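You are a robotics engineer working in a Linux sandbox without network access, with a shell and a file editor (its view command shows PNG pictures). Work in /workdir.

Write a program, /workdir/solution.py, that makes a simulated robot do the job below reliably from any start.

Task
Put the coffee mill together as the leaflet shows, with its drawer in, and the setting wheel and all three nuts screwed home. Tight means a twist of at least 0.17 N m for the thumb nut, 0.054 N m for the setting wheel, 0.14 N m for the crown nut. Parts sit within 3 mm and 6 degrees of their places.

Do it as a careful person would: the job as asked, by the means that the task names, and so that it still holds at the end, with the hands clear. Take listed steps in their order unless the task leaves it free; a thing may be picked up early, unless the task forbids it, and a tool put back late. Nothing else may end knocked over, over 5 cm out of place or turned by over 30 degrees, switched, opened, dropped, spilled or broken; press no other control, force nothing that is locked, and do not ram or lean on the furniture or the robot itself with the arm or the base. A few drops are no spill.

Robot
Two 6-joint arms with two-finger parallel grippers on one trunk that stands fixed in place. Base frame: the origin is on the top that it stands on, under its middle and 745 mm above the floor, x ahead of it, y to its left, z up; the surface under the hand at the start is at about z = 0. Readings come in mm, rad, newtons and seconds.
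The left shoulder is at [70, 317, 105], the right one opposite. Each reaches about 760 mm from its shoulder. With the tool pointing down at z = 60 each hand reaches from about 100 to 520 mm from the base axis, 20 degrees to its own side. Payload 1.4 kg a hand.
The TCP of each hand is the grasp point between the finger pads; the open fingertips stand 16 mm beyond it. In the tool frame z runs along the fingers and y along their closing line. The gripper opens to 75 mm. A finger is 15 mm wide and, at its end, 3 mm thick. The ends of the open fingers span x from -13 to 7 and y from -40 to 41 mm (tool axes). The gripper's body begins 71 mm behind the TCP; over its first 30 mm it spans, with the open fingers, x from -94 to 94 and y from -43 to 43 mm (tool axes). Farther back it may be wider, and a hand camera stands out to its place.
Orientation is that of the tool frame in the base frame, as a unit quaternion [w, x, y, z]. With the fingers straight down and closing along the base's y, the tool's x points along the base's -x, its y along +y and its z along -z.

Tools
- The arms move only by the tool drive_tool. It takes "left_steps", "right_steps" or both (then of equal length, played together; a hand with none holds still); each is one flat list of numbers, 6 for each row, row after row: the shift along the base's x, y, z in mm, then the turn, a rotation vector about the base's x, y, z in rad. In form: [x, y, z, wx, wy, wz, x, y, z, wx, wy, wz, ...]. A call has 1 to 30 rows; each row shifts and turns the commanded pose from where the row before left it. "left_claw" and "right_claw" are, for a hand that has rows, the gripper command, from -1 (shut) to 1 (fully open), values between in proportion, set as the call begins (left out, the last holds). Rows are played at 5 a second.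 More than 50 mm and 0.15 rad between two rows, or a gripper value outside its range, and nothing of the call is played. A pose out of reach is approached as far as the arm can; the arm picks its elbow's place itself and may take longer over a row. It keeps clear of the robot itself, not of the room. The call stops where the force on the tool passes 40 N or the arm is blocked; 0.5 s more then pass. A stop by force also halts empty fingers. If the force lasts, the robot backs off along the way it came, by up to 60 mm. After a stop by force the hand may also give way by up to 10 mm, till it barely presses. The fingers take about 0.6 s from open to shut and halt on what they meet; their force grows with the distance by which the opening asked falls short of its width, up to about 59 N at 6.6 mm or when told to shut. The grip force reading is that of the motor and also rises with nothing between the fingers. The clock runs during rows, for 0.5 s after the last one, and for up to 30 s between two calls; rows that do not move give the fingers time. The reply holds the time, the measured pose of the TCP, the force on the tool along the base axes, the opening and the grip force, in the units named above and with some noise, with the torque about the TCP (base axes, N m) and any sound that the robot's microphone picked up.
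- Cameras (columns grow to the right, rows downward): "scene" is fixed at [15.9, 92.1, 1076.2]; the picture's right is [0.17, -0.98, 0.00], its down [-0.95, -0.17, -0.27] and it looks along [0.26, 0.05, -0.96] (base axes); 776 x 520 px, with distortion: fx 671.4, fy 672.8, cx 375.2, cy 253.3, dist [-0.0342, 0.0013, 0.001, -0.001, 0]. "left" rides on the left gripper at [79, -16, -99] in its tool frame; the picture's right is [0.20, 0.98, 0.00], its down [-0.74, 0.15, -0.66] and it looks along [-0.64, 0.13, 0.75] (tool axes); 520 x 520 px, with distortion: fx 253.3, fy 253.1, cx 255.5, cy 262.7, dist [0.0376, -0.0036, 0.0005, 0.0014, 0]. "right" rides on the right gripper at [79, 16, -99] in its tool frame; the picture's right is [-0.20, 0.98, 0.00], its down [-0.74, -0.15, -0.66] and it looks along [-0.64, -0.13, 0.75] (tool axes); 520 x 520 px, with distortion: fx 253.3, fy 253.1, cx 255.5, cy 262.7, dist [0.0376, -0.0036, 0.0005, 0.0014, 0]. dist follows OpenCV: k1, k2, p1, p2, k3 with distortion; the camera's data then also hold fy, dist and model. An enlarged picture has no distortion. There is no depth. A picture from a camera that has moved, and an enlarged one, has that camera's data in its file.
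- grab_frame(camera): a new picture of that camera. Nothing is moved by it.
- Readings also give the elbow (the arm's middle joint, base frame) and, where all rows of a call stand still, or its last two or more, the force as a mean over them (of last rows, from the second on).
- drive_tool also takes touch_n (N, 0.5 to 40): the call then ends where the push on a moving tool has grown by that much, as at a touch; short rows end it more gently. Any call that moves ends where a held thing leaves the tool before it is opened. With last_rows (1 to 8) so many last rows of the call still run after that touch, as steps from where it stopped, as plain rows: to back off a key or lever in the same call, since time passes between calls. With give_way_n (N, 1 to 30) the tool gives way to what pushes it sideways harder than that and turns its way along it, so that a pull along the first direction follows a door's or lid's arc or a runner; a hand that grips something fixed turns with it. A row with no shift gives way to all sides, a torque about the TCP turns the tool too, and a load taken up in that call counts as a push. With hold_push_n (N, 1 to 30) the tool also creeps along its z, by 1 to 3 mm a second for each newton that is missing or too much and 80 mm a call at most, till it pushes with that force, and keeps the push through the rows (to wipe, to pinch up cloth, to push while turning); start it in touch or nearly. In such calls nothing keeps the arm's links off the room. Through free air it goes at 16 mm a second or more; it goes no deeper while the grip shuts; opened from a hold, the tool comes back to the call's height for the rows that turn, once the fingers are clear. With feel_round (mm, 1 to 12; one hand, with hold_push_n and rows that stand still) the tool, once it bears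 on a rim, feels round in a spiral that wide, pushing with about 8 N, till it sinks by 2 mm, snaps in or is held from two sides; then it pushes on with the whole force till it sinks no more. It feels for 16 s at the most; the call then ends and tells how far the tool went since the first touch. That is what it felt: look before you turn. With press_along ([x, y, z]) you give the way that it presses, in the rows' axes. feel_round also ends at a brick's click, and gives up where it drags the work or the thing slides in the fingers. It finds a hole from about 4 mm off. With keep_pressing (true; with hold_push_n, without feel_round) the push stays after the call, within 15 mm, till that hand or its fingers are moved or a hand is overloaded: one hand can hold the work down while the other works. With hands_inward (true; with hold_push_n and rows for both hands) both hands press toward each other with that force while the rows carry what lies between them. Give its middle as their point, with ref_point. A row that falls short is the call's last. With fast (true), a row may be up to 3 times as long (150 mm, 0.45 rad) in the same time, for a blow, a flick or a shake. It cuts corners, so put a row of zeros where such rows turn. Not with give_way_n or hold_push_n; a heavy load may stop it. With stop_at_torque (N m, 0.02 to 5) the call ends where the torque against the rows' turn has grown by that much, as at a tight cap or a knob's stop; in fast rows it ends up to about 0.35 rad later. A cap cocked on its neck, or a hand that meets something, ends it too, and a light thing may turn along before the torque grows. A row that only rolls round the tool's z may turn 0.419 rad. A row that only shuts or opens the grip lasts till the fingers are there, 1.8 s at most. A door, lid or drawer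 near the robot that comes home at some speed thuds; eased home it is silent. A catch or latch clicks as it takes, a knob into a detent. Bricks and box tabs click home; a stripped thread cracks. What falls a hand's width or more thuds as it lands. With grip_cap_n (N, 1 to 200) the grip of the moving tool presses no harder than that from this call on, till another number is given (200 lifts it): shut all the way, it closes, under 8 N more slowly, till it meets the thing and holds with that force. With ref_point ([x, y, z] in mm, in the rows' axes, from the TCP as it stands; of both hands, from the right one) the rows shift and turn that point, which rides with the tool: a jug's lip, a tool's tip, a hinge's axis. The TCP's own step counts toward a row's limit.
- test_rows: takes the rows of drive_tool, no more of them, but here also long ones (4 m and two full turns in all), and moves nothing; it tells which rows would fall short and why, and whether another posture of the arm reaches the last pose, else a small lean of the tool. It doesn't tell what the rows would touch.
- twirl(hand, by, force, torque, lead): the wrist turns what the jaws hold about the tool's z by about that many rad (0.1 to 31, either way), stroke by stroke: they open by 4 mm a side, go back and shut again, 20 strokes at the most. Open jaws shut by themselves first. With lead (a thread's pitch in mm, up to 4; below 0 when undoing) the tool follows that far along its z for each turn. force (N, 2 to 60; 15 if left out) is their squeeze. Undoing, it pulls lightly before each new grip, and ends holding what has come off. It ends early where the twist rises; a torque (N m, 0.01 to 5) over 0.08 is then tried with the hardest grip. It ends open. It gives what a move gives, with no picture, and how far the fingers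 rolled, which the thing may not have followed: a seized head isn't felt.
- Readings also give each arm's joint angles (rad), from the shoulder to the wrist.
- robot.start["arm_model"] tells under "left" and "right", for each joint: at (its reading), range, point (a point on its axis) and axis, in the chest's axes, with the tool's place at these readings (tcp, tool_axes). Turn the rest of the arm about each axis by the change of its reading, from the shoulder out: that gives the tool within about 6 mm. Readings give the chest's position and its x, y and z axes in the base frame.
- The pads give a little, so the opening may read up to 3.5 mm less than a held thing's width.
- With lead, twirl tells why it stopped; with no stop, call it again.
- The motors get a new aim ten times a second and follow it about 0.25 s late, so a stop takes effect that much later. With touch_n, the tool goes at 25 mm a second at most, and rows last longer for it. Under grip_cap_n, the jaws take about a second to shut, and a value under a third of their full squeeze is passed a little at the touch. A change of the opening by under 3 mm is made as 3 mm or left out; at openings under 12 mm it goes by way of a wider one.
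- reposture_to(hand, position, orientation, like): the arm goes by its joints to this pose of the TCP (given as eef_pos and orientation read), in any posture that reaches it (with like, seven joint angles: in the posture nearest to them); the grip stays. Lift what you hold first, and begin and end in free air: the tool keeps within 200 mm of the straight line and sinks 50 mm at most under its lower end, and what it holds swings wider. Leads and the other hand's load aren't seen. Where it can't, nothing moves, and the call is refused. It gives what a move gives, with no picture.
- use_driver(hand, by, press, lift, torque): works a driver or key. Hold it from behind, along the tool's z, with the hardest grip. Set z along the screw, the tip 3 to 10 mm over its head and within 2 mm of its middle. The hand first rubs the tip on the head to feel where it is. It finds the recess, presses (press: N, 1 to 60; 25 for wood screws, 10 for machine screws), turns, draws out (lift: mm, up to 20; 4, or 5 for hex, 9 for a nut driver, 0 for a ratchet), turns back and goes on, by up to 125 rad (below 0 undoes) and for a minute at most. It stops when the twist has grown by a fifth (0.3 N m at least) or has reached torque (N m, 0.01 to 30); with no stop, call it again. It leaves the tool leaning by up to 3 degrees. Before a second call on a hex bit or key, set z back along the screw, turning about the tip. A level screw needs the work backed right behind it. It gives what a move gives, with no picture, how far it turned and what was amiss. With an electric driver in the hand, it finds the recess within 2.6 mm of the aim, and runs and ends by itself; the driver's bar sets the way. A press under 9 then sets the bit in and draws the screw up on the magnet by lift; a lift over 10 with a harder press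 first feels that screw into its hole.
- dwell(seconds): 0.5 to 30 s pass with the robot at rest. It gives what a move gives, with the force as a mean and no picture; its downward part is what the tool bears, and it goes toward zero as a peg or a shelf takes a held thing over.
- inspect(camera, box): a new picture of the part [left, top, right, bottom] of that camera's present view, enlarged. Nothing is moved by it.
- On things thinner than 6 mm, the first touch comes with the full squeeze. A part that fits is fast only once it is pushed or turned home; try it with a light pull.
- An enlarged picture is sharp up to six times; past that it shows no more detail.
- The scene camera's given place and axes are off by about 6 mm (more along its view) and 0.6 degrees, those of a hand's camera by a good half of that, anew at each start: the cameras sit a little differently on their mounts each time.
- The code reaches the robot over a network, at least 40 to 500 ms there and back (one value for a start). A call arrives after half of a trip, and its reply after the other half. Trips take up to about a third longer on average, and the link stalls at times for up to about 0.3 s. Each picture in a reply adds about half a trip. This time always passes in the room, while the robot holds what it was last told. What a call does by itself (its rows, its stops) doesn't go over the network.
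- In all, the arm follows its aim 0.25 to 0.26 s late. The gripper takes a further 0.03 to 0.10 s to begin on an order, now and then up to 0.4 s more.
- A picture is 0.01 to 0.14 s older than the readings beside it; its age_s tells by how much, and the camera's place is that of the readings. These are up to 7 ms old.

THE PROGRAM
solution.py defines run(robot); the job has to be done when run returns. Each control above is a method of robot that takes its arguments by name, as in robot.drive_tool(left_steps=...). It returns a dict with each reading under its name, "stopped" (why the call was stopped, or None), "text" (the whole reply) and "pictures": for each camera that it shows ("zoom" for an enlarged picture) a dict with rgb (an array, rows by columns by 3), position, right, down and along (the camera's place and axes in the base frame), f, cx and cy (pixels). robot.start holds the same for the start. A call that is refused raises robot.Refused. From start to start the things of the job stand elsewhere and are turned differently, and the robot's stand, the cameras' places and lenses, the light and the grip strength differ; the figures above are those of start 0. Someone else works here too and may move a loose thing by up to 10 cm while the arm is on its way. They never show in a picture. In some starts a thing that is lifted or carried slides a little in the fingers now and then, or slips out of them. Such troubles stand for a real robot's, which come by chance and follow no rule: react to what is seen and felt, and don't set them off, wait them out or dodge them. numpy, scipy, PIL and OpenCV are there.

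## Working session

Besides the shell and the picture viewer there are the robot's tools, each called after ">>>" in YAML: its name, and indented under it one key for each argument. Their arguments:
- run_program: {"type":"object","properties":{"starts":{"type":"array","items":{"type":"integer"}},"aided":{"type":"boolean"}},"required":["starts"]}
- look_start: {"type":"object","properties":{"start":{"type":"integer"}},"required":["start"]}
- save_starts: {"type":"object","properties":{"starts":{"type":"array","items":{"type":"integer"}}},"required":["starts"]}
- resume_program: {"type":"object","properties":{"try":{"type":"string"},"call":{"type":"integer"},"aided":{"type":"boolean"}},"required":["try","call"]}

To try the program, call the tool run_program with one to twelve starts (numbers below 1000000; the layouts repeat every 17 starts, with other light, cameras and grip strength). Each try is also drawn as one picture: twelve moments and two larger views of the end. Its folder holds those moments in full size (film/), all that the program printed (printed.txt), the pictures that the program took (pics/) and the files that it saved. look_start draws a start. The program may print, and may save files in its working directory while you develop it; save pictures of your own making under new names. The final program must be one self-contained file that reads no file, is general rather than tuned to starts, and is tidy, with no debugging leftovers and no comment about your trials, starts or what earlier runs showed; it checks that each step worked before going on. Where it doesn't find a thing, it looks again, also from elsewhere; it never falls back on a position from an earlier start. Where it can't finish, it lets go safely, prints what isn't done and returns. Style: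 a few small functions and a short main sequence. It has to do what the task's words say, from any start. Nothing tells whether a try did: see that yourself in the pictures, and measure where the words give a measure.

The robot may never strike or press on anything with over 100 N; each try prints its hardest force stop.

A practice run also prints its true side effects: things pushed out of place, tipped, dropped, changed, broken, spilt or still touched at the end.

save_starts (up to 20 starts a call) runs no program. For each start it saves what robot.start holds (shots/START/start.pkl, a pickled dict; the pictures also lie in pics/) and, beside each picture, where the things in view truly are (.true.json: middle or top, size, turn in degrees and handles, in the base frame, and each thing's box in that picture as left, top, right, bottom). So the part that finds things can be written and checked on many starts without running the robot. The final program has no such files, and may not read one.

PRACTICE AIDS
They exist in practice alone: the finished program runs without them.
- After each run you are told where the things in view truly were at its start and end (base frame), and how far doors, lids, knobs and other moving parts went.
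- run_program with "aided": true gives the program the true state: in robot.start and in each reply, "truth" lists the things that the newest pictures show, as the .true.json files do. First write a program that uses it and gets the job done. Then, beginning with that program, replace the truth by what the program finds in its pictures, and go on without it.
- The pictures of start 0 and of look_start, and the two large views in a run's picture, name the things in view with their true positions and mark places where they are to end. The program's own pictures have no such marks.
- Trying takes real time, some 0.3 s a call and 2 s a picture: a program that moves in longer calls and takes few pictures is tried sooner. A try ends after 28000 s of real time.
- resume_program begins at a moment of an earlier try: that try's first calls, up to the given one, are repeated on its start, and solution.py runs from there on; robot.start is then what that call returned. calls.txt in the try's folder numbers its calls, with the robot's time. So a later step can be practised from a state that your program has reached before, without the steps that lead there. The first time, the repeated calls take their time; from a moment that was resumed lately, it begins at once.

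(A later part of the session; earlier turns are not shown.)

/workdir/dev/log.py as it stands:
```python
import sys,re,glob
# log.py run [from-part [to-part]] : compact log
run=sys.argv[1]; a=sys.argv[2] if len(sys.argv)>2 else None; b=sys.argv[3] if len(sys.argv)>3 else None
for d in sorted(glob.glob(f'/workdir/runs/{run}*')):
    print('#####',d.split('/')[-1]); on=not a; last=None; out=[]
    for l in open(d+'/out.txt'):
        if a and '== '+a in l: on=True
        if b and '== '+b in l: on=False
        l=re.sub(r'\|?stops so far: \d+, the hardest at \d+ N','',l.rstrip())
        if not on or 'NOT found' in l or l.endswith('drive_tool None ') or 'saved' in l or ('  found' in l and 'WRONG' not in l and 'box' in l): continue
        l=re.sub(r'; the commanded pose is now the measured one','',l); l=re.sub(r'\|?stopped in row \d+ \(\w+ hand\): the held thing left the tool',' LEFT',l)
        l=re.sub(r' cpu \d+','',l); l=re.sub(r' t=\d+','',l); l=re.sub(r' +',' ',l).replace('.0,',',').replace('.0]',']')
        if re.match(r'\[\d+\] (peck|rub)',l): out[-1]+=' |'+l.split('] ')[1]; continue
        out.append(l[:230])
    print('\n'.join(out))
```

```bash
cd /workdir && python3 dev/log.py 053_start152 drawer | cut -c1-220; python3 dev/log.py 053_start154 drawer | cut -c1-220; ls -la --time-style=full-iso runs/053_start*/out.txt runs/053_start*/state_cal.pkl; df -h /workdir | tail -1
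```

```text
##### 053_start152
[106] == drawer
[116] MOVED mill box [364. 183. 69.] [327. 123. 69.] -92.0 0
[123] box left (335,120,0.0 yaw -90.0 tilt 0.0) (337,121.3,-0.5 yaw -89.7 tilt 0.0)
[131] took left 16.7 r 224 spin 47 hold [0. 1. 1. 1. 0. 1.]
[161] MOVED mill box [329. 116. 69.] [339. 117. 69.] -90.0 0
[167] sits True [-0.4 -1.4 0. 0. 0. -0.3] [([-1, -61.9, 10.8], 0, 0)]
[167] == burr seat
[177] MOVED mill box [340. 117. 69.] [248. 117. 69.] -82.0 0
[184] box left (245,120,0.0 yaw -80.0 tilt 0.0) (255.5,120.8,-0.6 yaw -80.6 tilt 0.0)
[187] drawer out 1.9 [([-0.1, -62, 10.8], 0, 0, [10, 51])]
[198] drawer out 0.7 [([-1, -60.9, 10.8], 0, 0, [10, 51])]
[206] took left 61.5 r 223 spin 7 hold [-1. -0. 1. 0. 1. 0.]
[207] >> drive_tool LEFT LEFT
[207] TROUBLE the left hand was stopped: LEFT ['attach', 'present', 'move', 'travel'] [([294, 311, 16], -8, 13, [0, 31])]
[216] found burr seat [214] (295.5,318.7,13.3 yaw 172.8 tilt 13.0) [1, 8, 2] 1
[216] == burr seat
[219] drawer out 0.7 [([-1, -60.9, 10.8], 0, 0, [10, 51])]
[228] took left 61.5 r 231 spin 12 hold [ 0. 0. -2. -0. -0. -0.] |peck 121.7 |peck 69.3 |peck 70.2 |rub 1
[280] sits True [ 0.2 0.2 0. 0. 0. 179.6] [([0.1, -0.4, 62.5], 0, 0)]
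[280] == burr ring
[289] took left 51.0 r 365 spin 15 hold [-0. 0. -1. 1. 0. -0.]
[308] sits True [-0.2 0.6 0. 0. 0. 93. ] [([-0.7, 0.7, 67], -87, 0)]
[308] == spindle
[317] took left 8.8 r 358 spin 3 hold [-0. -0. 0. -0. -0. -0.] |peck 72.0
[344] sits True [ -0.5 -0.3 0. 0. 0. 149.4] [([-0.9, -0.3, 69.5], -30, 0)]
[344] == hopper
[353] took right 2.7 r 408 spin 12 hold [-2. 2. -0. -1. -1. 1.] |peck 85.3 |rub 1
[386] sits True [ -0.3 0.7 0. -0. -0. -120.5] [([-0.7, 0.7, 81], 69, 0)]
[386] == first pillar
[397] took left 12.2 r 390 spin 7 hold [ 0. -1. -4. 1. 0. -0.]
[430] sits True [ -0.2 0.2 0. 0. 0. 119.5] [([-418.1, 185.6, 7.6], 2, 0), ([-49.5, -1.5, 66.6], -52, 0)]
[430] == second pillar
[441] took left 12.2 r 409 spin 1 hold [-1. 1. -0. -0. -0. -1.]
[474] sits True [ 0. 0.2 0. 0. 0. 92.1] [([50.6, -0.5, 66.6], -85, 0), ([-49.5, -1.5, 66.6], -52, 0)]
[474] == bridge
[484] took left 19.4 r 509 spin 50 hold [ 0. 0. -0. -1. 0. -0.] |peck 142.2 |peck 120.9 |peck 121.4 |rub 1
[533] sits True [-0.3 0. 0. 0. 0. -0.3] [([-0, -1.4, 118], 0, 0)]
[533] == first thumb nut
[546] took left 22.4 r 479 spin 8 hold [ 1. 1. -0. -0. -0. -1.]
[629] >> drive_tool stopped in row 16 (left hand): the torque grew by the amount asked stopped in row 16 (left hand): the torque grew by the amount asked
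[632] tighten True 123.6 [52, -5] [-29]
[636] sits True [ -0.3 0.2 0.1 -0. -0. -123.7] [([-50.2, 0.6, 123], 52, 0), ([310.8, -32, 8], -5, 0)]
[636] == second thumb nut
[646] took left 22.8 r 533 spin 11 hold [ 1. 1. -2. 0. -1. -0.]
[731] >> drive_tool stopped in row 19 (left hand): the torque grew by the amount asked stopped in row 19 (left hand): the torque grew by the amount asked
[735] tighten True 123.4 [52, 18] [-29]
[739] sits True [ -0.3 0.1 -0.2 -0. -0. -149.9] [([-50.2, 0.6, 123], 52, 0), ([49.8, 0.7, 123], 18, 0)]
[739] == thrust washer
[751] took left 20.1 r 434 spin 49 hold [-0. -0. 0. 0. 0. -0.]
[789] sits True [ -0.2 0.6 0. 0. 0. 149.1] [([0.3, 0.6, 123], -27, 0)]
[789] == setting wheel
[799] took left 31.6 r 503 spin 1 hold [ 0. 1. -1. -0. -0. -1.]
[904] tighten True 126.7 [8] [-82]
[908] sits True [ -0.7 0.4 0.6 -0. -0. -119. ] [([0.1, -0.4, 128], 8, 0)]
[908] == crank
[924] took left 19.7 r 404 spin 52 hold [-1. -0. -3. 0. 0. -0.]
[947] sits True [-0.5 0.5 0. 0. 0. -0. ] [([0, -0.3, 143], 0, 0)]
[947] == crown nut
[949] >> drive_tool None left hand out of reach, approached as far as the arm can: row 15 (row 15: the arm can't take that pose from this posture; short by 6.0 mm and 0.017 rad)
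[964] took left 19.4 r 558 spin 4 hold [-1. -0. -1. -1. -1. -1.]
[1114] TROUBLE the box isn't where it was ['attach', 'screw_home', 'hold_crank', 'turn_crank', 'sight'] [([254, 115, 160], 166, 0, [152, 169])]
[1122] == crown nut
[1152] crank -34.2 [([1.2, 0.6, 143], -35, 0, [143, 179])]
[1166] knob 23.1
[1172] >> drive_tool stopped in row 4 (left hand): the torque grew by the amount asked stopped in row 4 (left hand): the torque grew by the amount asked
[1176] tighten True 151.2 [19] [-126]
[1184] sits True [ -0.5 -0.5 0.3 -0. -0. -118.4] [([1.3, 0.4, 151.5], 19, 0)]
[1196] crank -1.0 [([1.2, 0.6, 143], 0, 0, [143, 179])]
[1199] drawer out 0.8 [([0, -61, 10.8], 0, 0, [10, 51])]
##### 053_start154
[99] == drawer
[108] took left 3.4 r 255 spin 11 hold [ 0. -1. -2. -1. -0. 0.]
[115] put (300,405,0.0 yaw -90.0 tilt 0.0)
[125] MOVED mill box [395. -88. 69.] [345. -73. 69.] -115.0 0
[132] box right (335,-75,0.0 yaw -120.0 tilt 0.0) (345.2,-78.2,0.6 yaw -118.9 tilt 0.0)
[140] took left 16.6 r 237 spin 26 hold [ 0. -0. -1. -0. -0. 0.]
[177] >> drive_tool None left hand out of reach, approached as far as the arm can: row 1 (row 1: the arm can't take that pose from this posture; short by 0.0 mm and 0.052 rad)
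[180] sits True [ 0.5 -1.3 0. 0. 0. -0.2] [([0.8, -61.1, 10.8], 0, 0)]
[180] == burr seat
[189] MOVED mill box [349. -78. 69.] [258. -73. 69.] 163.0 0
[197] TROUBLE the box isn't where it was ['attach', 'draw_near', 'move_box', 'slide_box', 'sight'] [([294, 141, 21], -4, 0, [16, 25])]
[207] found burr seat [206] (294.2,136.1,14.5 yaw 175.4 tilt 0.0) [0, -5, -2] -1
[207] == burr seat
[216] MOVED mill box [254. -67. 69.] [241. -90. 69.] 105.0 0
[223] box right (230,-90,0.0 yaw 100.0 tilt 0.0) (230.8,-92.4,0.4 yaw 100.2 tilt 0.0)
[227] drawer out 4.9 [([-1.2, -65.1, 10.8], -1, 0, [10, 51])]
[238] drawer out 0.8 [([-1.7, -60.8, 10.8], 0, 0, [10, 51])]
[249] took right 61.6 r 497 spin 67 hold [-1. -0. -1. -0. -1. -0.] |peck 122.1
[287] sits True [ -0.5 0.2 0. -0. -0. -179.8] [([-1.4, -0.1, 62.5], 0, 0)]
[287] == burr ring
[297] took left 51.2 r 384 spin 11 hold [-0. 0. -3. 1. 0. -0.]
[315] sits True [ -0.8 0.2 0. 0. 0. -89.6] [([-1.4, -0.1, 67], 90, 0)]
[315] == spindle
[325] took left 9.1 r 411 spin 9 hold [-0. 0. -1. -1. 0. -0.]
[363] sits True [-0.4 -0.1 0. 0. 0. 1.3] [([-0.4, -0.3, 69.5], -180, 0)]
[363] == hopper
[371] took right 3.1 r 368 spin 15 hold [-1. 1. -1. -1. -1. -1.]
[403] sits True [-1.2 0.6 0. 0. 0. 90.4] [([-1.4, -0.1, 81], -90, 0)]
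[403] == first pillar
[413] took left 13.0 r 385 spin 4 hold [-0. -1. -3. 1. -0. -0.]
[421] put (120,0,0.0 yaw 0.0 tilt 0.0)
[433] took right 13.0 r 308 spin 11 hold [-0. -1. -1. 0. -1. 1.]
[461] sits True [ -0.2 0.2 0. -0. -0. -150.8] [([-51.2, 0.4, 66.6], 30, 0), ([299.5, -270.5, 7.6], 165, 0)]
[461] == second pillar
[477] took left 13.0 r 381 spin 2 hold [-0. -1. -1. 0. -1. -2.]
[512] sits True [ 0.3 -0.1 0. -0. -0. -91.8] [([-51.2, 0.4, 66.6], 30, 0), ([50.4, -1, 66.6], 89, 0)]
[512] == bridge
[521] took right 19.5 r 330 spin 4 hold [-2. 0. -4. 1. 1. -0.] |peck 142.8 |peck 142.7
[567] sits True [-0.7 -0.3 0. 0. 0. 0. ] [([-0.4, -0.3, 118], 0, 0)]
[567] == first thumb nut
[575] took right 23.9 r 198 spin 24 hold [ 0. -0. 0. 0. 1. 0.]
[662] >> drive_tool stopped in row 19 (right hand): the torque grew by the amount asked stopped in row 19 (right hand): the torque grew by the amount asked
[667] tighten True 123.3 [-136, 169] [-180]
[671] sits True [-0. 0.1 0. 0. 0. 60.9] [([-49.2, 0.2, 123], -136, 0), ([-345.7, 46.4, 8], 169, 0)]
[671] == second thumb nut
[680] took right 22.9 r 226 spin 6 hold [ 0. -0. -1. 0. 0. 0.]
[768] >> drive_tool stopped in row 16 (right hand): the torque grew by the amount asked stopped in row 16 (right hand): the torque grew by the amount asked
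[771] tighten True 124.4 [-135, -77] [-179]
[775] sits True [ -0.2 0.3 -0.1 0. 0. 120. ] [([-50.4, -0.5, 123], -135, 0), ([50.1, 0.8, 123], -77, 0)]
[775] == thrust washer
[784] took right 20.0 r 198 spin 21 hold [-0. 1. -1. 0. 0. 1.]
[809] sits True [-0.3 -0. 0. 0. 0. 29.8] [([0.3, -0.4, 123], -150, 0)]
[809] == setting wheel
[812] TROUBLE the setting wheel isn't where it was ['attach', 'fetch', 'take', 'grasp', 'approach', 'sight'] [([399, -418, 13], -85, 0, [8, 18])]
[820] found setting wheel [819] (395.6,-421.9,8.6 yaw 87.7 tilt 0.0) [-3, -4, 1] 0
[820] == setting wheel
[829] took right 32.2 r 352 spin 12 hold [ 0. -0. 0. 0. 0. 0.]
[926] tighten True 126.8 [-114] [121]
[930] sits True [ -1.1 0.2 0.7 0. 0. 119.9] [([-0.7, -0.3, 128], -114, 0)]
[930] == crank
[949] took right 19.5 r 253 spin 9 hold [ 1. 0. -1. -0. -1. 0.]
[970] sits True [-1.2 0.3 0. 0. 0. 0. ] [([-0.6, 0.5, 143], 0, 0)]
[970] == crown nut
[978] took right 20.0 r 282 spin 1 hold [-0. -1. -1. 0. -0. -0.]
[1126] crank 15.1 [([-1.3, -0.5, 143], 15, 0, [143, 179])]
[1140] knob 22.9
[1145] >> drive_tool stopped in row 13 (right hand): the torque grew by the amount asked stopped in row 13 (right hand): the torque grew by the amount asked
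[1150] tighten False 151.0 [-115] [104]
[1157] >> drive_tool stopped in row 4 (right hand): the torque grew by the amount asked stopped in row 4 (right hand): the torque grew by the amount asked
[1163] tighten True 151.2 [-135] [104]
[1171] sits True [ -1.2 0.5 0.4 0. 0. 122.6] [([-0.7, -0.3, 151.5], -134, 0)]
[1182] crank 0.8 [([-0.8, -0.5, 143], 0, 0, [143, 179])]
[1185] drawer out 0.8 [([-1.2, -60.8, 10.8], 0, 0, [10, 51])]
-rw-r--r-- 1 agent agent    7132 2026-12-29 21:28:47.268105349 +0000 runs/053_start148/out.txt
-rw-r--r-- 1 agent agent 3365490 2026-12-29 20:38:12.806986247 +0000 runs/053_start148/state_cal.pkl
-rw-r--r-- 1 agent agent    7541 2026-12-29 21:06:46.689532933 +0000 runs/053_start149/out.txt
-rw-r--r-- 1 agent agent 3365491 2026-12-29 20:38:45.498939588 +0000 runs/053_start149/state_cal.pkl
-rw-r--r-- 1 agent agent    7493 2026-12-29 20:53:17.005503339 +0000 runs/053_start150/out.txt
-rw-r--r-- 1 agent agent 3365484 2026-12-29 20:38:28.345804841 +0000 runs/053_start150/state_cal.pkl
-rw-r--r-- 1 agent agent   44952 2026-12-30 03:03:02.956486167 +0000 runs/053_start151/out.txt
-rw-r--r-- 1 agent agent 3365488 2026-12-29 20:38:27.000716661 +0000 runs/053_start151/state_cal.pkl
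-rw-r--r-- 1 agent agent    8076 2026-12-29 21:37:18.934759561 +0000 runs/053_start152/out.txt
-rw-r--r-- 1 agent agent 3365486 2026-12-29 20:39:13.221172046 +0000 runs/053_start152/state_cal.pkl
-rw-r--r-- 1 agent agent    8067 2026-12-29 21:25:10.093157063 +0000 runs/053_start154/out.txt
-rw-r--r-- 1 agent agent 3365492 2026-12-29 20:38:33.498227124 +0000 runs/053_start154/state_cal.pkl
/dev/vda        252G   15G   67G  19% /
```

```bash
cd /workdir && cat dev/fits.py dev/calls.py dev/ov.py dev/off.py; python3 dev/fits.py 053_start151 485 620 seen | cut -c1-200 | head -50; cat src/b_models.py
```

```text
import sys,re,glob
run,a,b=sys.argv[1],int(sys.argv[2]),int(sys.argv[3]); pat=sys.argv[4] if len(sys.argv)>4 else ''
for l in open(glob.glob(f'/workdir/runs/{run}*')[0]+'/fits.txt'):
    m=re.match(r'\[(\d+)\]',l)
    if m and a<=int(m[1])<=b and re.search(pat,l): print(re.sub(r' +',' ',l.rstrip())[:200])
import sys,json,glob,numpy as np
run,a,b=sys.argv[1],int(sys.argv[2]),int(sys.argv[3])
for l in open(glob.glob(f'/workdir/runs/{run}*')[0]+'/log.jsonl'):
    l=json.loads(l)
    if a<=l['n']<=b and 'time' in l['r']:
        r=l['r']; k=l['args']; hs=[h for h in ('left','right') if h+'_steps' in k or k.get('hand')==h] or ['left']
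        for h in hs:
            rows=np.array(k.get(h+'_steps',[0]*6)).reshape(-1,6); s=rows.sum(0)
            print(l['n'],f"t{r['time']:.0f}",h[0],len(rows),s[:3].round(1),np.degrees(s[3:]).round(0),{x:round(y,2) for x,y in k.items() if 'steps' not in x and not isinstance(y,(list,str))} or '','p',r[h+'_eef_pos'],'F',r[h+'_force'],'T',r[h+'_wrist_torque'],'w',r[h+'_grip_width'],r[h+'_grip_force'],(r['stopped'] or '')[:40])
import cv2,numpy as np,sys,glob,os
run=glob.glob(f'/workdir/runs/{sys.argv[1]}*')[0]; cols=int(sys.argv[2]); size=int(sys.argv[3])
ims=[]
for n in sys.argv[4:]:
    raw=n.endswith('r'); n=int(n.rstrip('r')); f=f'{run}/my/{n:04d}_fit.jpg'
    f=f if os.path.exists(f) and not raw else f.replace('_fit','')
    if not os.path.exists(f): print('no',n); continue
    i=cv2.imread(f)
    s=size/max(i.shape[:2]); i=cv2.resize(i,None,fx=s,fy=s,interpolation=cv2.INTER_AREA if s<1 else cv2.INTER_CUBIC); cv2.putText(i,str(n),(5,20),0,.7,(255,255,255),2); ims.append(i)
H=max(i.shape[0] for i in ims); W=max(i.shape[1] for i in ims)
g=[np.pad(i,((0,H-i.shape[0]),(0,W-i.shape[1]),(0,0))) for i in ims]
while len(g)%cols: g.append(np.zeros_like(g[0]))
cv2.imwrite('/workdir/v/out.png',np.vstack([np.hstack(g[i:i+cols]) for i in range(0,len(g),cols)]))
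import os; os.environ['OPENBLAS_NUM_THREADS']='1'
import sys,re; sys.path.insert(0,'/workdir/dev')
from lib import *
import lib
def state(run,tag):
    w,n=pickle.load(open(glob.glob(f'/workdir/runs/{run}*')[0]+f'/state_{tag}.pkl','rb'))
    for p,q in zip(w.parts+[w.box]+w.boards,parts_in_order()+[Part('box','box')]+[Part('board','board')]*2): p.__dict__.update({k:v for k,v in q.__dict__.items() if k not in('pose','place','mate','origin')})
    return w,n
def view(run,n):
    v=load(run,n); v.pose=pickle.load(open(glob.glob(f'/workdir/runs/{run}*')[0]+f'/my/{n:04d}.pose','rb')); return v
if __name__=='__main__':
  for s in range(136,148):
    run=f'051_start{s}'; w,n=state(run,'cal')
    L=[re.search(r'board \[([\d, ]+)\] \(([-\d.]+),([-\d.]+),[-\d.]+ yaw ([-\d.]+)',l) for l in open(f'runs/{run}/out.txt') if 'found' in l and 'board' in l and 'NOT' not in l]
    for p in w.parts: p.pose=None
    o=''
    for k in (0,1):
        T=at(float(L[k][2]),float(L[k][3]),0,float(L[k][4])); v=view(run,int(L[k+2][1])); w.link.readings.update(v.p['read']); b=w.boards[k]; fin=b.pose
        for first in (T,T@at(yaw=90)):
            g=w.locate(v,b,[first,first@at(yaw=90)],35); o+=f' | {g.support:.2f} {gap(fin,g.pose)[:2].round()} {wrap(yaw_of(g.pose)-yaw_of(fin),180):.0f}'
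    print(s,o,flush=True)
[491] seen (-0.80,-0.05,182.9) yaw -0.3 tilt 2.4 [-1.09 0.83 69. ] [([2.1, -0.5, 184.0], 179.0, 1)]
[496] seen (-0.20,0.23,165.7) yaw -0.4 tilt 0.6 [-0.76 1.19 69. ] [([2.1, -0.5, 166.0], -180.0, 1)]
[500] seen (-1.03,1.17,167.5) yaw 0.4 tilt 0.4 [-0.62 1. 69. ] [([1.2, 0.5, 168.0], -180.0, 1)]
[503] seen (-1.52,1.87,154.9) yaw -0.2 tilt 0.3 [-0.75 1.3 69. ] [([0.2, 0.5, 155.0], -180.0, 1)]
[506] seen (-0.04,1.12,144.9) yaw -0.3 tilt 0.6 [-0.29 1.47 69. ] [([2.2, 0.5, 145.0], -180.0, 1)]
[509] seen (-0.68,1.50,137.0) yaw 0.0 tilt 0.6 [-0.06 1.48 69. ] [([1.2, 0.5, 137.0], -180.0, 1)]
[512] seen (-0.70,1.36,132.0) yaw 1.1 tilt 0.5 [-0.28 1.47 69. ] [([1.2, 0.5, 132.0], -180.0, 1)]
[515] seen (-0.88,0.99,126.2) yaw 1.2 tilt 0.5 [-0.37 1.4 69. ] [([1.2, 0.5, 126.0], -180.0, 1)]
[518] seen (-0.67,0.97,122.4) yaw 0.5 tilt 0.2 [-0.45 1.38 69. ] [([1.2, 0.5, 122.0], 179.0, 2)]
[523] seen (-0.77,0.43,122.4) yaw 0.3 tilt 0.6 [-0.63 1.19 69. ] [([1.1, -0.5, 122.0], 179.0, 2)]
[528] seen (-0.45,0.46,122.4) yaw 0.3 tilt 0.3 [-0.88 1.22 69. ] [([0.0, -0.5, 122.0], -180.0, 2)]
[532] seen (-0.72,0.66,124.1) yaw 0.1 tilt 1.2 [-0.82 1.26 69. ] [([0.0, 0.5, 124.0], 179.0, 1)]
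[536] seen (-0.46,0.57,122.4) yaw 0.0 tilt 0.7 [-0.79 1.27 69. ] [([0.0, 0.5, 122.0], 179.0, 1)]
[541] seen (-0.38,0.24,122.4) yaw 0.3 tilt 0.7 [-1.01 1.11 69. ] [([1.0, -0.5, 122.0], -180.0, 2)]
[546] seen (-0.41,0.33,122.5) yaw 0.4 tilt 0.2 [-1.08 1.04 69. ] [([1.0, -0.5, 122.0], 179.0, 1)]
[550] seen (-0.61,0.72,125.0) yaw 0.3 tilt 1.3 [-1. 1.12 69. ] [([1.0, -0.5, 125.0], 179.0, 2)]
[554] seen (-0.42,0.66,122.4) yaw 0.1 tilt 1.1 [-1.05 1.07 69. ] [([1.0, -0.5, 122.0], 179.0, 0)]
[559] seen (-0.59,0.41,122.4) yaw 0.4 tilt 0.2 [-1.11 1.01 69. ] [([1.0, -0.5, 122.0], 179.0, 1)]
[564] seen (-0.39,0.46,126.2) yaw 0.3 tilt 0.1 [-1.08 1.04 69. ] [([1.0, -0.5, 126.0], 179.0, 1)]
[568] seen (-0.68,0.66,125.2) yaw 0.2 tilt 1.3 [-1.08 1.04 69. ] [([0.8, 0.5, 125.0], 179.0, 1)]
[571] seen (-0.66,0.65,125.1) yaw 0.2 tilt 1.0 [-1.04 1.09 69. ] [([0.8, 0.5, 125.0], -180.0, 1)]
[574] seen (-0.32,0.63,122.4) yaw 0.0 tilt 0.8 [-0.91 1.19 69. ] [([0.8, 0.5, 122.0], -180.0, 2)]
[579] seen (-0.59,0.41,126.1) yaw 0.4 tilt 0.2 [-1.04 1.08 69. ] [([-0.1, -0.5, 126.0], -180.0, 1)]
[584] seen (-0.54,0.56,124.1) yaw 0.4 tilt 0.4 [-0.98 1.14 69. ] [([0.9, -0.5, 124.0], 179.0, 1)]
[587] seen (-0.56,0.69,122.2) yaw 0.1 tilt 0.2 [-0.91 1.19 69. ] [([0.9, -0.5, 122.0], 179.0, 1)]
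[592] seen (-0.51,0.52,126.0) yaw 0.4 tilt 0.0 [-0.9 1.2 69. ] [([0.9, -0.5, 126.0], 179.0, 1)]
[595] seen (-1.13,0.49,122.5) yaw 0.5 tilt 0.4 [-0.74 1.31 69. ] [([0.7, -0.5, 122.0], -180.0, 1)]
[600] seen (-0.75,0.51,125.9) yaw 0.5 tilt 0.7 [-1.09 1.03 69. ] [([0.7, -0.5, 126.0], 179.0, 1)]
[605] seen (-0.62,0.54,126.0) yaw 0.6 tilt 0.3 [-0.82 1.25 69. ] [([0.6, -0.5, 126.0], -180.0, 1)]
[609] seen (-0.59,0.76,124.2) yaw 0.1 tilt 1.2 [-0.72 1.31 69. ] [([0.6, -0.5, 124.0], 179.0, 1)]
[612] seen (-0.59,0.70,124.1) yaw 0.2 tilt 0.7 [-0.78 1.28 69. ] [([0.6, -0.5, 124.0], -180.0, 1)]
[615] seen (-0.57,0.80,122.9) yaw 0.2 tilt 1.2 [-0.71 1.32 69. ] [([0.6, -0.5, 123.0], 179.0, 2)]
[620] seen (-0.56,0.62,125.9) yaw 0.8 tilt 0.1 [-0.92 1.18 69. ] [([1.6, -0.4, 126.0], 179.0, 1)]


# ---------------------------------------------------------------- the parts, each with its origin on its axis, at its foot

def tube(inner, outer, height, sides=32):
    return lathe((inner, 0), (outer, 0), (outer, height), (inner, height), (inner, 0), (outer, 0), sides=sides)


def stud(x):
    return lathe((3, 61), (3, 62), (2.95, 136.5), (2, 137.5), (0, 137.5), x=x, sides=16)


MESHES = {
    "box": block(-72, 72, -85, 68, 0, 10, bevel=3) + block(-65.8, 65.8, -63.8, 63.8, 52, 62, 4)
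    + block(-60.8, -41.5, -60, 60, 10, 52) + block(41.5, 60.8, -60, 60, 10, 52) + block(-41.5, 41.5, 50, 59, 10, 52)
    + hole(19, 62, sides=32) + stud(-50) + stud(50),
    "drawer": block(-45.8, 45.8, -5.3, 0, 0.6, 40.5) + block(-39.8, -36, 0, 97.7, 0, 34.1) + block(36, 39.8, 0, 97.7, 0, 34.1)
    + block(-37, 37, 97.2, 102.2, 0, 33.6) + block(-36, 36, 0, 97.2, 0, 3.3)
    + lathe((4, -1), (4, 0), (4, 6.5), (7.5, 7.5), (9, 16.5), (6, 20.2), (0, 20.2), sides=20).moved(
        at(0, -5.3, 21.2) @ roll(90)),
    "seat": block(-60.8, 60.8, -30.8, 30.8, 0, 5, 5.5) + lathe((30.5, 4), (30.5, 5), (30.5, 9), (28.3, 9), (26.3, 7), (26.3, 5), (0, 5))
    + hole(3.75, 5, -50) + hole(3.75, 5, 50) + hole(4.5, 5) + hole(4.5, 5, 0, -12.5) + hole(4.5, 5, 0, 12.5),
    "ring": lathe((16.5, 0), (26, 0), (26, 19), (25, 20), (20.5, 20), (16.5, 0), (26, 0)),
    "spindle": lathe((0, 0), (15.5, 0), (8, 18), (5, 18), (5, 56.2), (4.8, 57), (4.8, 71), (5, 71.3), (5, 73.6),
                     (4.7, 73.6), (4.7, 82.5), (3, 82.5), (3, 91.8), (2, 93), (0, 93), sides=24),
    "hopper": lathe((26.6, 0), (30.2, 0), (30.2, 9), (41.5, 32), (38.2, 32), (26.6, 9), (21, 9), (21, 6), (26.6, 6),
                    (26.6, 0), (30.2, 0), sides=40),
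    "pillar": tube(3.5, 7, 50.7, 24),
    "bridge": block(-60.8, 60.8, -9.8, 9.8, 0, 6, 4.4) + hole(3.7, 6, -50) + hole(3.7, 6, 50) + hole(5.6, 6),
    "nut": lathe((3.3, 0), (8, 0), (8, 3), (12.5, 3), (12.5, 12), (3.3, 12), (3.3, 0), (8, 0)),
    "washer": tube(5.5, 11, 4),
    "wheel": tube(5.4, 17, 10),
    "crank": block(-9.9, 9.9, -9.9, 9.9, 0, 8.8, 3.8) + block(9, 85, -5.5, 5.5, 0, 4.9) + block(-30, -9, -5.5, 5.5, 0, 4.9)
    + hole(5.6, 8.8, sides=4).moved(at(yaw=45)) + lathe((0, 0), (12, 0), (12, 11), (9, 14), (0, 14), x=-35.7)
    + lathe((7, 4), (7, 4.9), (12, 20), (12.1, 29.8), (7, 36), (0, 36), x=76.2, sides=24),
    "crown": lathe((0, 0), (7.5, 0), (7.5, 3), (11, 3), (11, 12), (9.3, 12), (8.5, 14), (6.8, 15.6), (4, 16.7), (0, 17)),
    "board": block(-120, 120, -135, 135, 0, 8, bevel=1.5),
}

# The things' colours, as View.tints gives them.
TINTS = {"box": (0.48, -0.31, 4), "drawer": (0.3, -0.43, 4.6), "seat": (-0.47, -0.27, 4.4), "ring": (0, -0.03, 4.3),
         "spindle": (0.03, 0, 4.6), "hopper": (1.1, -0.06, 4.25), "pillar": (0.27, -0.9, 4.25),
         "bridge": (-0.47, -0.25, 4.35), "nut": (0.38, -0.98, 4.1), "washer": (0.03, 0, 5.4), "wheel": (0.1, -0.05, 3.75),
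         "crank": (0.12, -0.1, 4.65), "crown": (0.05, -0.04, 4.65), "board": (0, -0.15, 4.5)}
# The turn after which a thing looks the same; round things are tried in steps of ROUND.
SYMMETRY, ROUND = {"box": 360, "drawer": 360, "crank": 360, "seat": 180, "bridge": 180, "board": 180}, 30
# How parts come to lie when they fall over.
TUMBLES = {"ring": [pitch(90), pitch(180)], "spindle": [pitch(98)], "pillar": [pitch(90)], "nut": [pitch(90), pitch(180)],
           "wheel": [pitch(90)], "crank": [roll(90), roll(-90)], "crown": [pitch(90), pitch(160)]}
# The stretch of the table that the hands can search, along x and y.
TABLE = (110, 640), (-680, 720)

# Sections of a finger: z in the tool frame, its span along x, and its faces' distances from the opening.
FINGER = [(-55, -64.2, 9.3, 3.75, 23.2), (-40, -54.7, 9.2, 2.85, 17.3), (-22, -37.2, 9.1, 1.4, 9.75),
          (-8, -24.8, 8.2, 0.55, 5.55), (4, -13.7, 7.9, -0.1, 3.95), (14.5, -4.1, 7.3, -0.05, 2.05),
          (16, -2.4, 4.7, 0.45, 2.05)]
PALM = block(-90, 11, -60, 60, -78, -55) + lathe((0, -170), (30, -170), (30, -78), (0, -78), x=-44, sides=12)
TRUNK = lathe((0, 0), (50, 0), (50, 60), (30, 60), (30, 900), (0, 900), sides=12)


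def fingers(opening):
    first, second = (solid(*[outline(back, front, *sorted(side * (opening / 2 + np.array(faces))), z, 0)
                             for z, back, front, *faces in FINGER]) for side in (1, -1))
    return first + second


def hand_points(opening):
    """Points on the side of the hand that faces the work: on its fingers, and a little before its body and its camera."""
    body = [(x, y, -63) for x in range(-94, 40, 22) for y in (-44, -22, 0, 22, 44)]
    camera = [(x, y, z) for x, z in ((55, -72), (75, -67), (95, -80), (110, -102)) for y in (-35, -12, 12, 35)]
    return np.vstack([fingers(opening).points, body, camera])


class Relief:
    """How high things stand on the table, each widened by a margin."""

    CELL, CELLS = 3, 640

    def __init__(self, meshes, margin):
        quads = np.vstack([mesh.points[mesh.quads] for mesh in meshes])
        heights = np.zeros((self.CELLS, self.CELLS), np.float32)
        for quad in quads[np.argsort(quads[..., 2].max(1))]:
            cv2.fillConvexPoly(heights, self.cells(quad), quad[:, 2].max())
        size = 2 * round(margin / self.CELL) + 1
        self.heights = cv2.dilate(heights, cv2.getStructuringElement(cv2.MORPH_ELLIPSE, (size, size)))

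    def cells(self, points):
        return np.clip(np.rint(points[:, :2] / self.CELL + self.CELLS / 2), 0, self.CELLS - 1).astype(np.int32)

    def under(self, points):
        return self.heights[tuple(self.cells(points).T[::-1])]

    def depth(self, points):
        """How deep the deepest of the points lies in the things."""
        return (self.under(points) - points[:, 2]).max()
```

```bash
cd /workdir && python3 dev/calls.py 053_start151 497 580 | cut -c1-200; grep -c . runs/053_start151/out.txt; grep MOVED runs/053_start151/out.txt | head -20
```

```text
497 t671 r 3 [1.  0.5 1.3] [0. 1. 0.]  p [238.2, 76.5, 186.5] F [0.5, 3.0, 0.3] T [-0.03, 0.0, -0.05] w 19.6 50.8 
498 t673 r 3 [-0.1  0.3 -2.1] [-0.  0.  0.]  p [238.0, 77.2, 184.3] F [2.1, 5.7, 2.4] T [-0.06, 0.02, -0.06] w 19.6 50.7 
501 t674 r 2 [ -0.1   0.1 -10.4] [-0.  0. -0.]  p [238.3, 77.8, 171.6] F [1.7, 5.1, 0.7] T [-0.06, 0.02, -0.03] w 19.6 50.9 
504 t676 r 2 [ -0.3  -0.1 -10.5] [ 0. -0.  0.]  p [237.5, 76.5, 161.2] F [0.0, 1.0, 0.0] T [-0.05, 0.0, -0.01] w 19.6 51.0 
507 t677 r 1 [ 0.1  0.4 -9.1] [-0. -0.  0.]  p [237.3, 77.7, 153.5] F [-0.7, -1.3, -2.9] T [0.0, -0.04, -0.02] w 19.6 51.3 
510 t679 r 1 [-0.8 -0.2 -4.9] [-0. -0. -0.]  p [237.0, 78.0, 148.6] F [2.7, 2.9, -0.4] T [-0.05, 0.07, -0.01] w 19.6 51.2 
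513 t680 r 1 [-0.8 -0.1 -7.5] [-0. -0. -1.]  p [236.0, 78.4, 142.6] F [3.9, 4.9, 0.7] T [0.0, 0.0, 0.04] w 19.6 51.1 
516 t682 r 1 [-0.6 -0.1 -7.9] [-0. -0. -1.]  p [236.3, 78.2, 138.7] F [2.8, 5.5, 3.2] T [-0.1, 0.01, 0.0] w 19.6 50.4 
519 t684 r 7 [-0.5 -0.4  0. ] [-0.  0. -0.]  p [236.6, 77.8, 138.5] F [1.7, 4.9, 2.7] T [-0.12, -0.02, -0.03] w 19.6 50.8 
520 t686 r 7 [-0.7 -0.1 -0. ] [ 0.  0. -0.]  p [236.6, 77.8, 138.7] F [3.2, 5.2, 2.7] T [-0.12, -0.04, 0.0] w 19.6 51.1 
521 t688 r 7 [-0.7 -0.1  0. ] [ 0.  0. -0.]  p [236.4, 77.8, 138.5] F [0.7, 4.0, 2.1] T [-0.17, -0.02, -0.04] w 19.6 51.0 
524 t691 r 7 [-0.2 -0.4  0. ] [-0.  0. -0.]  p [236.5, 77.8, 138.4] F [1.8, 3.6, 2.1] T [-0.13, 0.01, -0.02] w 19.6 50.9 
525 t693 r 7 [-0.3 -0.4  0. ] [-0.  0. -0.]  p [236.8, 77.7, 138.3] F [0.8, 2.8, 1.4] T [0.05, -0.03, -0.03] w 19.6 51.4 
526 t695 r 7 [-0.5 -0.4 -0. ] [ 0. -0. -0.]  p [236.4, 77.6, 138.4] F [3.2, 4.8, 3.1] T [-0.17, -0.02, -0.03] w 19.6 51.2 
529 t698 r 8 [-0. -0. -0.] [ 0. -0. -0.]  p [236.2, 77.5, 139.2] F [-2.3, -4.1, -3.8] T [0.01, -0.07, 0.0] w 19.6 51.4 
530 t700 r 8 [-0. -0. -0.] [ 0. -0. -0.]  p [235.3, 78.1, 139.9] F [0.7, -1.0, -1.9] T [0.06, -0.03, 0.08] w 19.6 50.6 
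533 t703 r 8 [-0. -0. -0.] [ 0. -0. -0.]  p [235.8, 78.0, 140.4] F [-1.5, -4.3, -3.7] T [0.05, 0.02, -0.03] w 19.6 51.0 
534 t705 r 8 [-0. -0. -0.] [ 0. -0. -0.]  p [236.3, 77.4, 138.2] F [1.4, 2.8, 0.4] T [-0.07, 0.03, -0.03] w 19.6 51.4 
537 t708 r 7 [-0.4 -0.3 -0. ] [ 0. -0. -0.]  p [236.3, 77.2, 138.0] F [2.7, 4.6, 1.9] T [-0.07, -0.03, 0.03] w 19.6 50.5 
538 t710 r 7 [-0.4 -0.2 -0.1] [ 0.  0. -0.]  p [236.1, 77.1, 138.0] F [1.9, 3.8, 1.3] T [-0.11, 0.0, -0.03] w 19.6 51.3 
539 t712 r 7 [-0.3 -0.1 -0. ] [ 0.  0. -0.]  p [235.9, 77.5, 138.1] F [1.8, 4.3, 2.8] T [-0.14, -0.02, 0.01] w 19.6 50.9 
542 t714 r 7 [-0.1 -0.2 -0. ] [ 0.  0. -0.]  p [236.0, 77.2, 138.3] F [3.0, 5.5, 2.6] T [-0.13, -0.07, 0.01] w 19.6 51.2 
543 t716 r 7 [-0.2 -0.1  0. ] [-0.  0. -0.]  p [236.0, 77.2, 138.2] F [2.4, 3.1, 1.6] T [-0.15, -0.01, -0.01] w 19.6 51.2 
544 t718 r 7 [-0.1 -0.1  0. ] [-0.  0. -0.]  p [235.4, 77.5, 138.2] F [1.3, 4.3, 3.0] T [-0.16, -0.02, 0.02] w 19.6 51.2 
547 t721 r 8 [-0. -0. -0.] [ 0. -0. -0.]  p [234.9, 77.4, 140.4] F [-0.7, -3.0, -1.4] T [0.02, -0.04, 0.04] w 19.6 50.9 
548 t724 r 8 [-0. -0. -0.] [ 0. -0. -0.]  p [234.9, 77.7, 140.1] F [0.4, -0.1, -0.5] T [0.03, 0.0, 0.03] w 19.6 50.7 
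551 t726 r 8 [-0. -0. -0.] [ 0. -0. -0.]  p [235.6, 77.3, 140.0] F [1.2, 0.3, -0.5] T [0.02, 0.0, 0.03] w 19.6 50.8 
552 t729 r 8 [-0. -0. -0.] [ 0. -0. -0.]  p [235.0, 77.7, 137.8] F [2.3, 4.0, 2.1] T [-0.08, 0.09, 0.02] w 19.6 50.8 
555 t732 r 7 [-0.5 -0.3 -0.1] [ 0. -1. -0.]  p [235.5, 77.0, 138.1] F [0.8, 2.9, 1.5] T [-0.09, -0.02, 0.0] w 19.6 51.4 
556 t734 r 7 [-0.8  0.1  0. ] [ 0.  0. -0.]  p [235.0, 77.3, 137.7] F [1.3, 4.1, 2.2] T [-0.15, 0.03, -0.02] w 19.6 50.7 
557 t736 r 7 [-0.5 -0.   0. ] [ 0.  0. -0.]  p [235.6, 76.8, 137.8] F [1.8, 3.7, 2.5] T [-0.15, -0.05, 0.02] w 19.6 51.0 
560 t738 r 7 [-0.2 -0.3  0. ] [-0.  0. -0.]  p [235.1, 77.1, 141.3] F [1.1, 1.6, 2.0] T [-0.02, -0.04, 0.01] w 19.6 51.1 
561 t740 r 7 [ 0.1 -0.5  0. ] [-0.  0. -0.]  p [235.6, 76.9, 141.4] F [1.6, 3.3, 2.4] T [-0.04, -0.01, 0.01] w 19.6 51.2 
562 t742 r 7 [-0.2 -0.4  0. ] [-0.  0. -0.]  p [235.1, 77.0, 141.4] F [1.8, 2.9, 1.8] T [-0.05, -0.03, 0.0] w 19.6 50.9 
565 t745 r 8 [-0. -0. -0.] [ 0. -0. -0.]  p [234.7, 77.1, 140.5] F [-1.6, -3.0, -3.8] T [0.04, -0.06, 0.03] w 19.6 50.9 
566 t747 r 8 [-0. -0. -0.] [ 0. -0. -0.]  p [234.3, 77.4, 140.2] F [1.2, 0.0, -0.4] T [0.05, 0.02, 0.01] w 19.6 51.0 
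569 t749 r 1 [-0.4 -0.3  0.1] [-0. -0. -0.]  p [234.4, 77.3, 140.1] F [0.5, -1.0, -0.8] T [0.06, 0.03, 0.03] w 19.6 50.8 
572 t752 r 7 [-0.4 -0.3  0.1] [-0. -0. -0.]  p [235.1, 76.9, 137.9] F [2.6, 4.9, 2.9] T [0.02, 0.01, 0.07] w 19.6 51.0 
575 t754 r 7 [-0.3 -0.2 -0. ] [ 0.  0. -0.]  p [235.0, 76.7, 137.6] F [2.2, 3.8, 2.3] T [-0.1, -0.05, 0.03] w 19.6 51.6 
576 t756 r 7 [-0.3 -0.1 -0. ] [ 0.  0. -0.]  p [234.8, 76.9, 139.9] F [2.8, 2.6, 2.1] T [-0.09, -0.02, 0.01] w 19.6 51.1 
577 t758 r 7 [-0.1 -0.3  0. ] [-0.  0.  0.]  p [235.0, 76.7, 141.2] F [2.2, 3.6, 3.8] T [-0.03, -0.01, 0.02] w 19.6 50.9 
580 t761 r 7 [-0.2 -0.4 -0. ] [ 0.  0. -0.]  p [234.8, 76.3, 141.1] F [2.2, 3.4, 2.2] T [-0.05, -0.01, -0.01] w 19.6 51.0 
1604
[152 t=290]    MOVED mill box [368. 207.  69.] [237.  97.  69.] -89.0 0
[153 t=291]    MOVED mill box [237.  97.  69.] [229.  93.  69.] -89.0 0
```

```bash
cd /workdir && python3 dev/ov.py 053_start151 2 700 517r 518r 517 518
```

```text
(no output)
```

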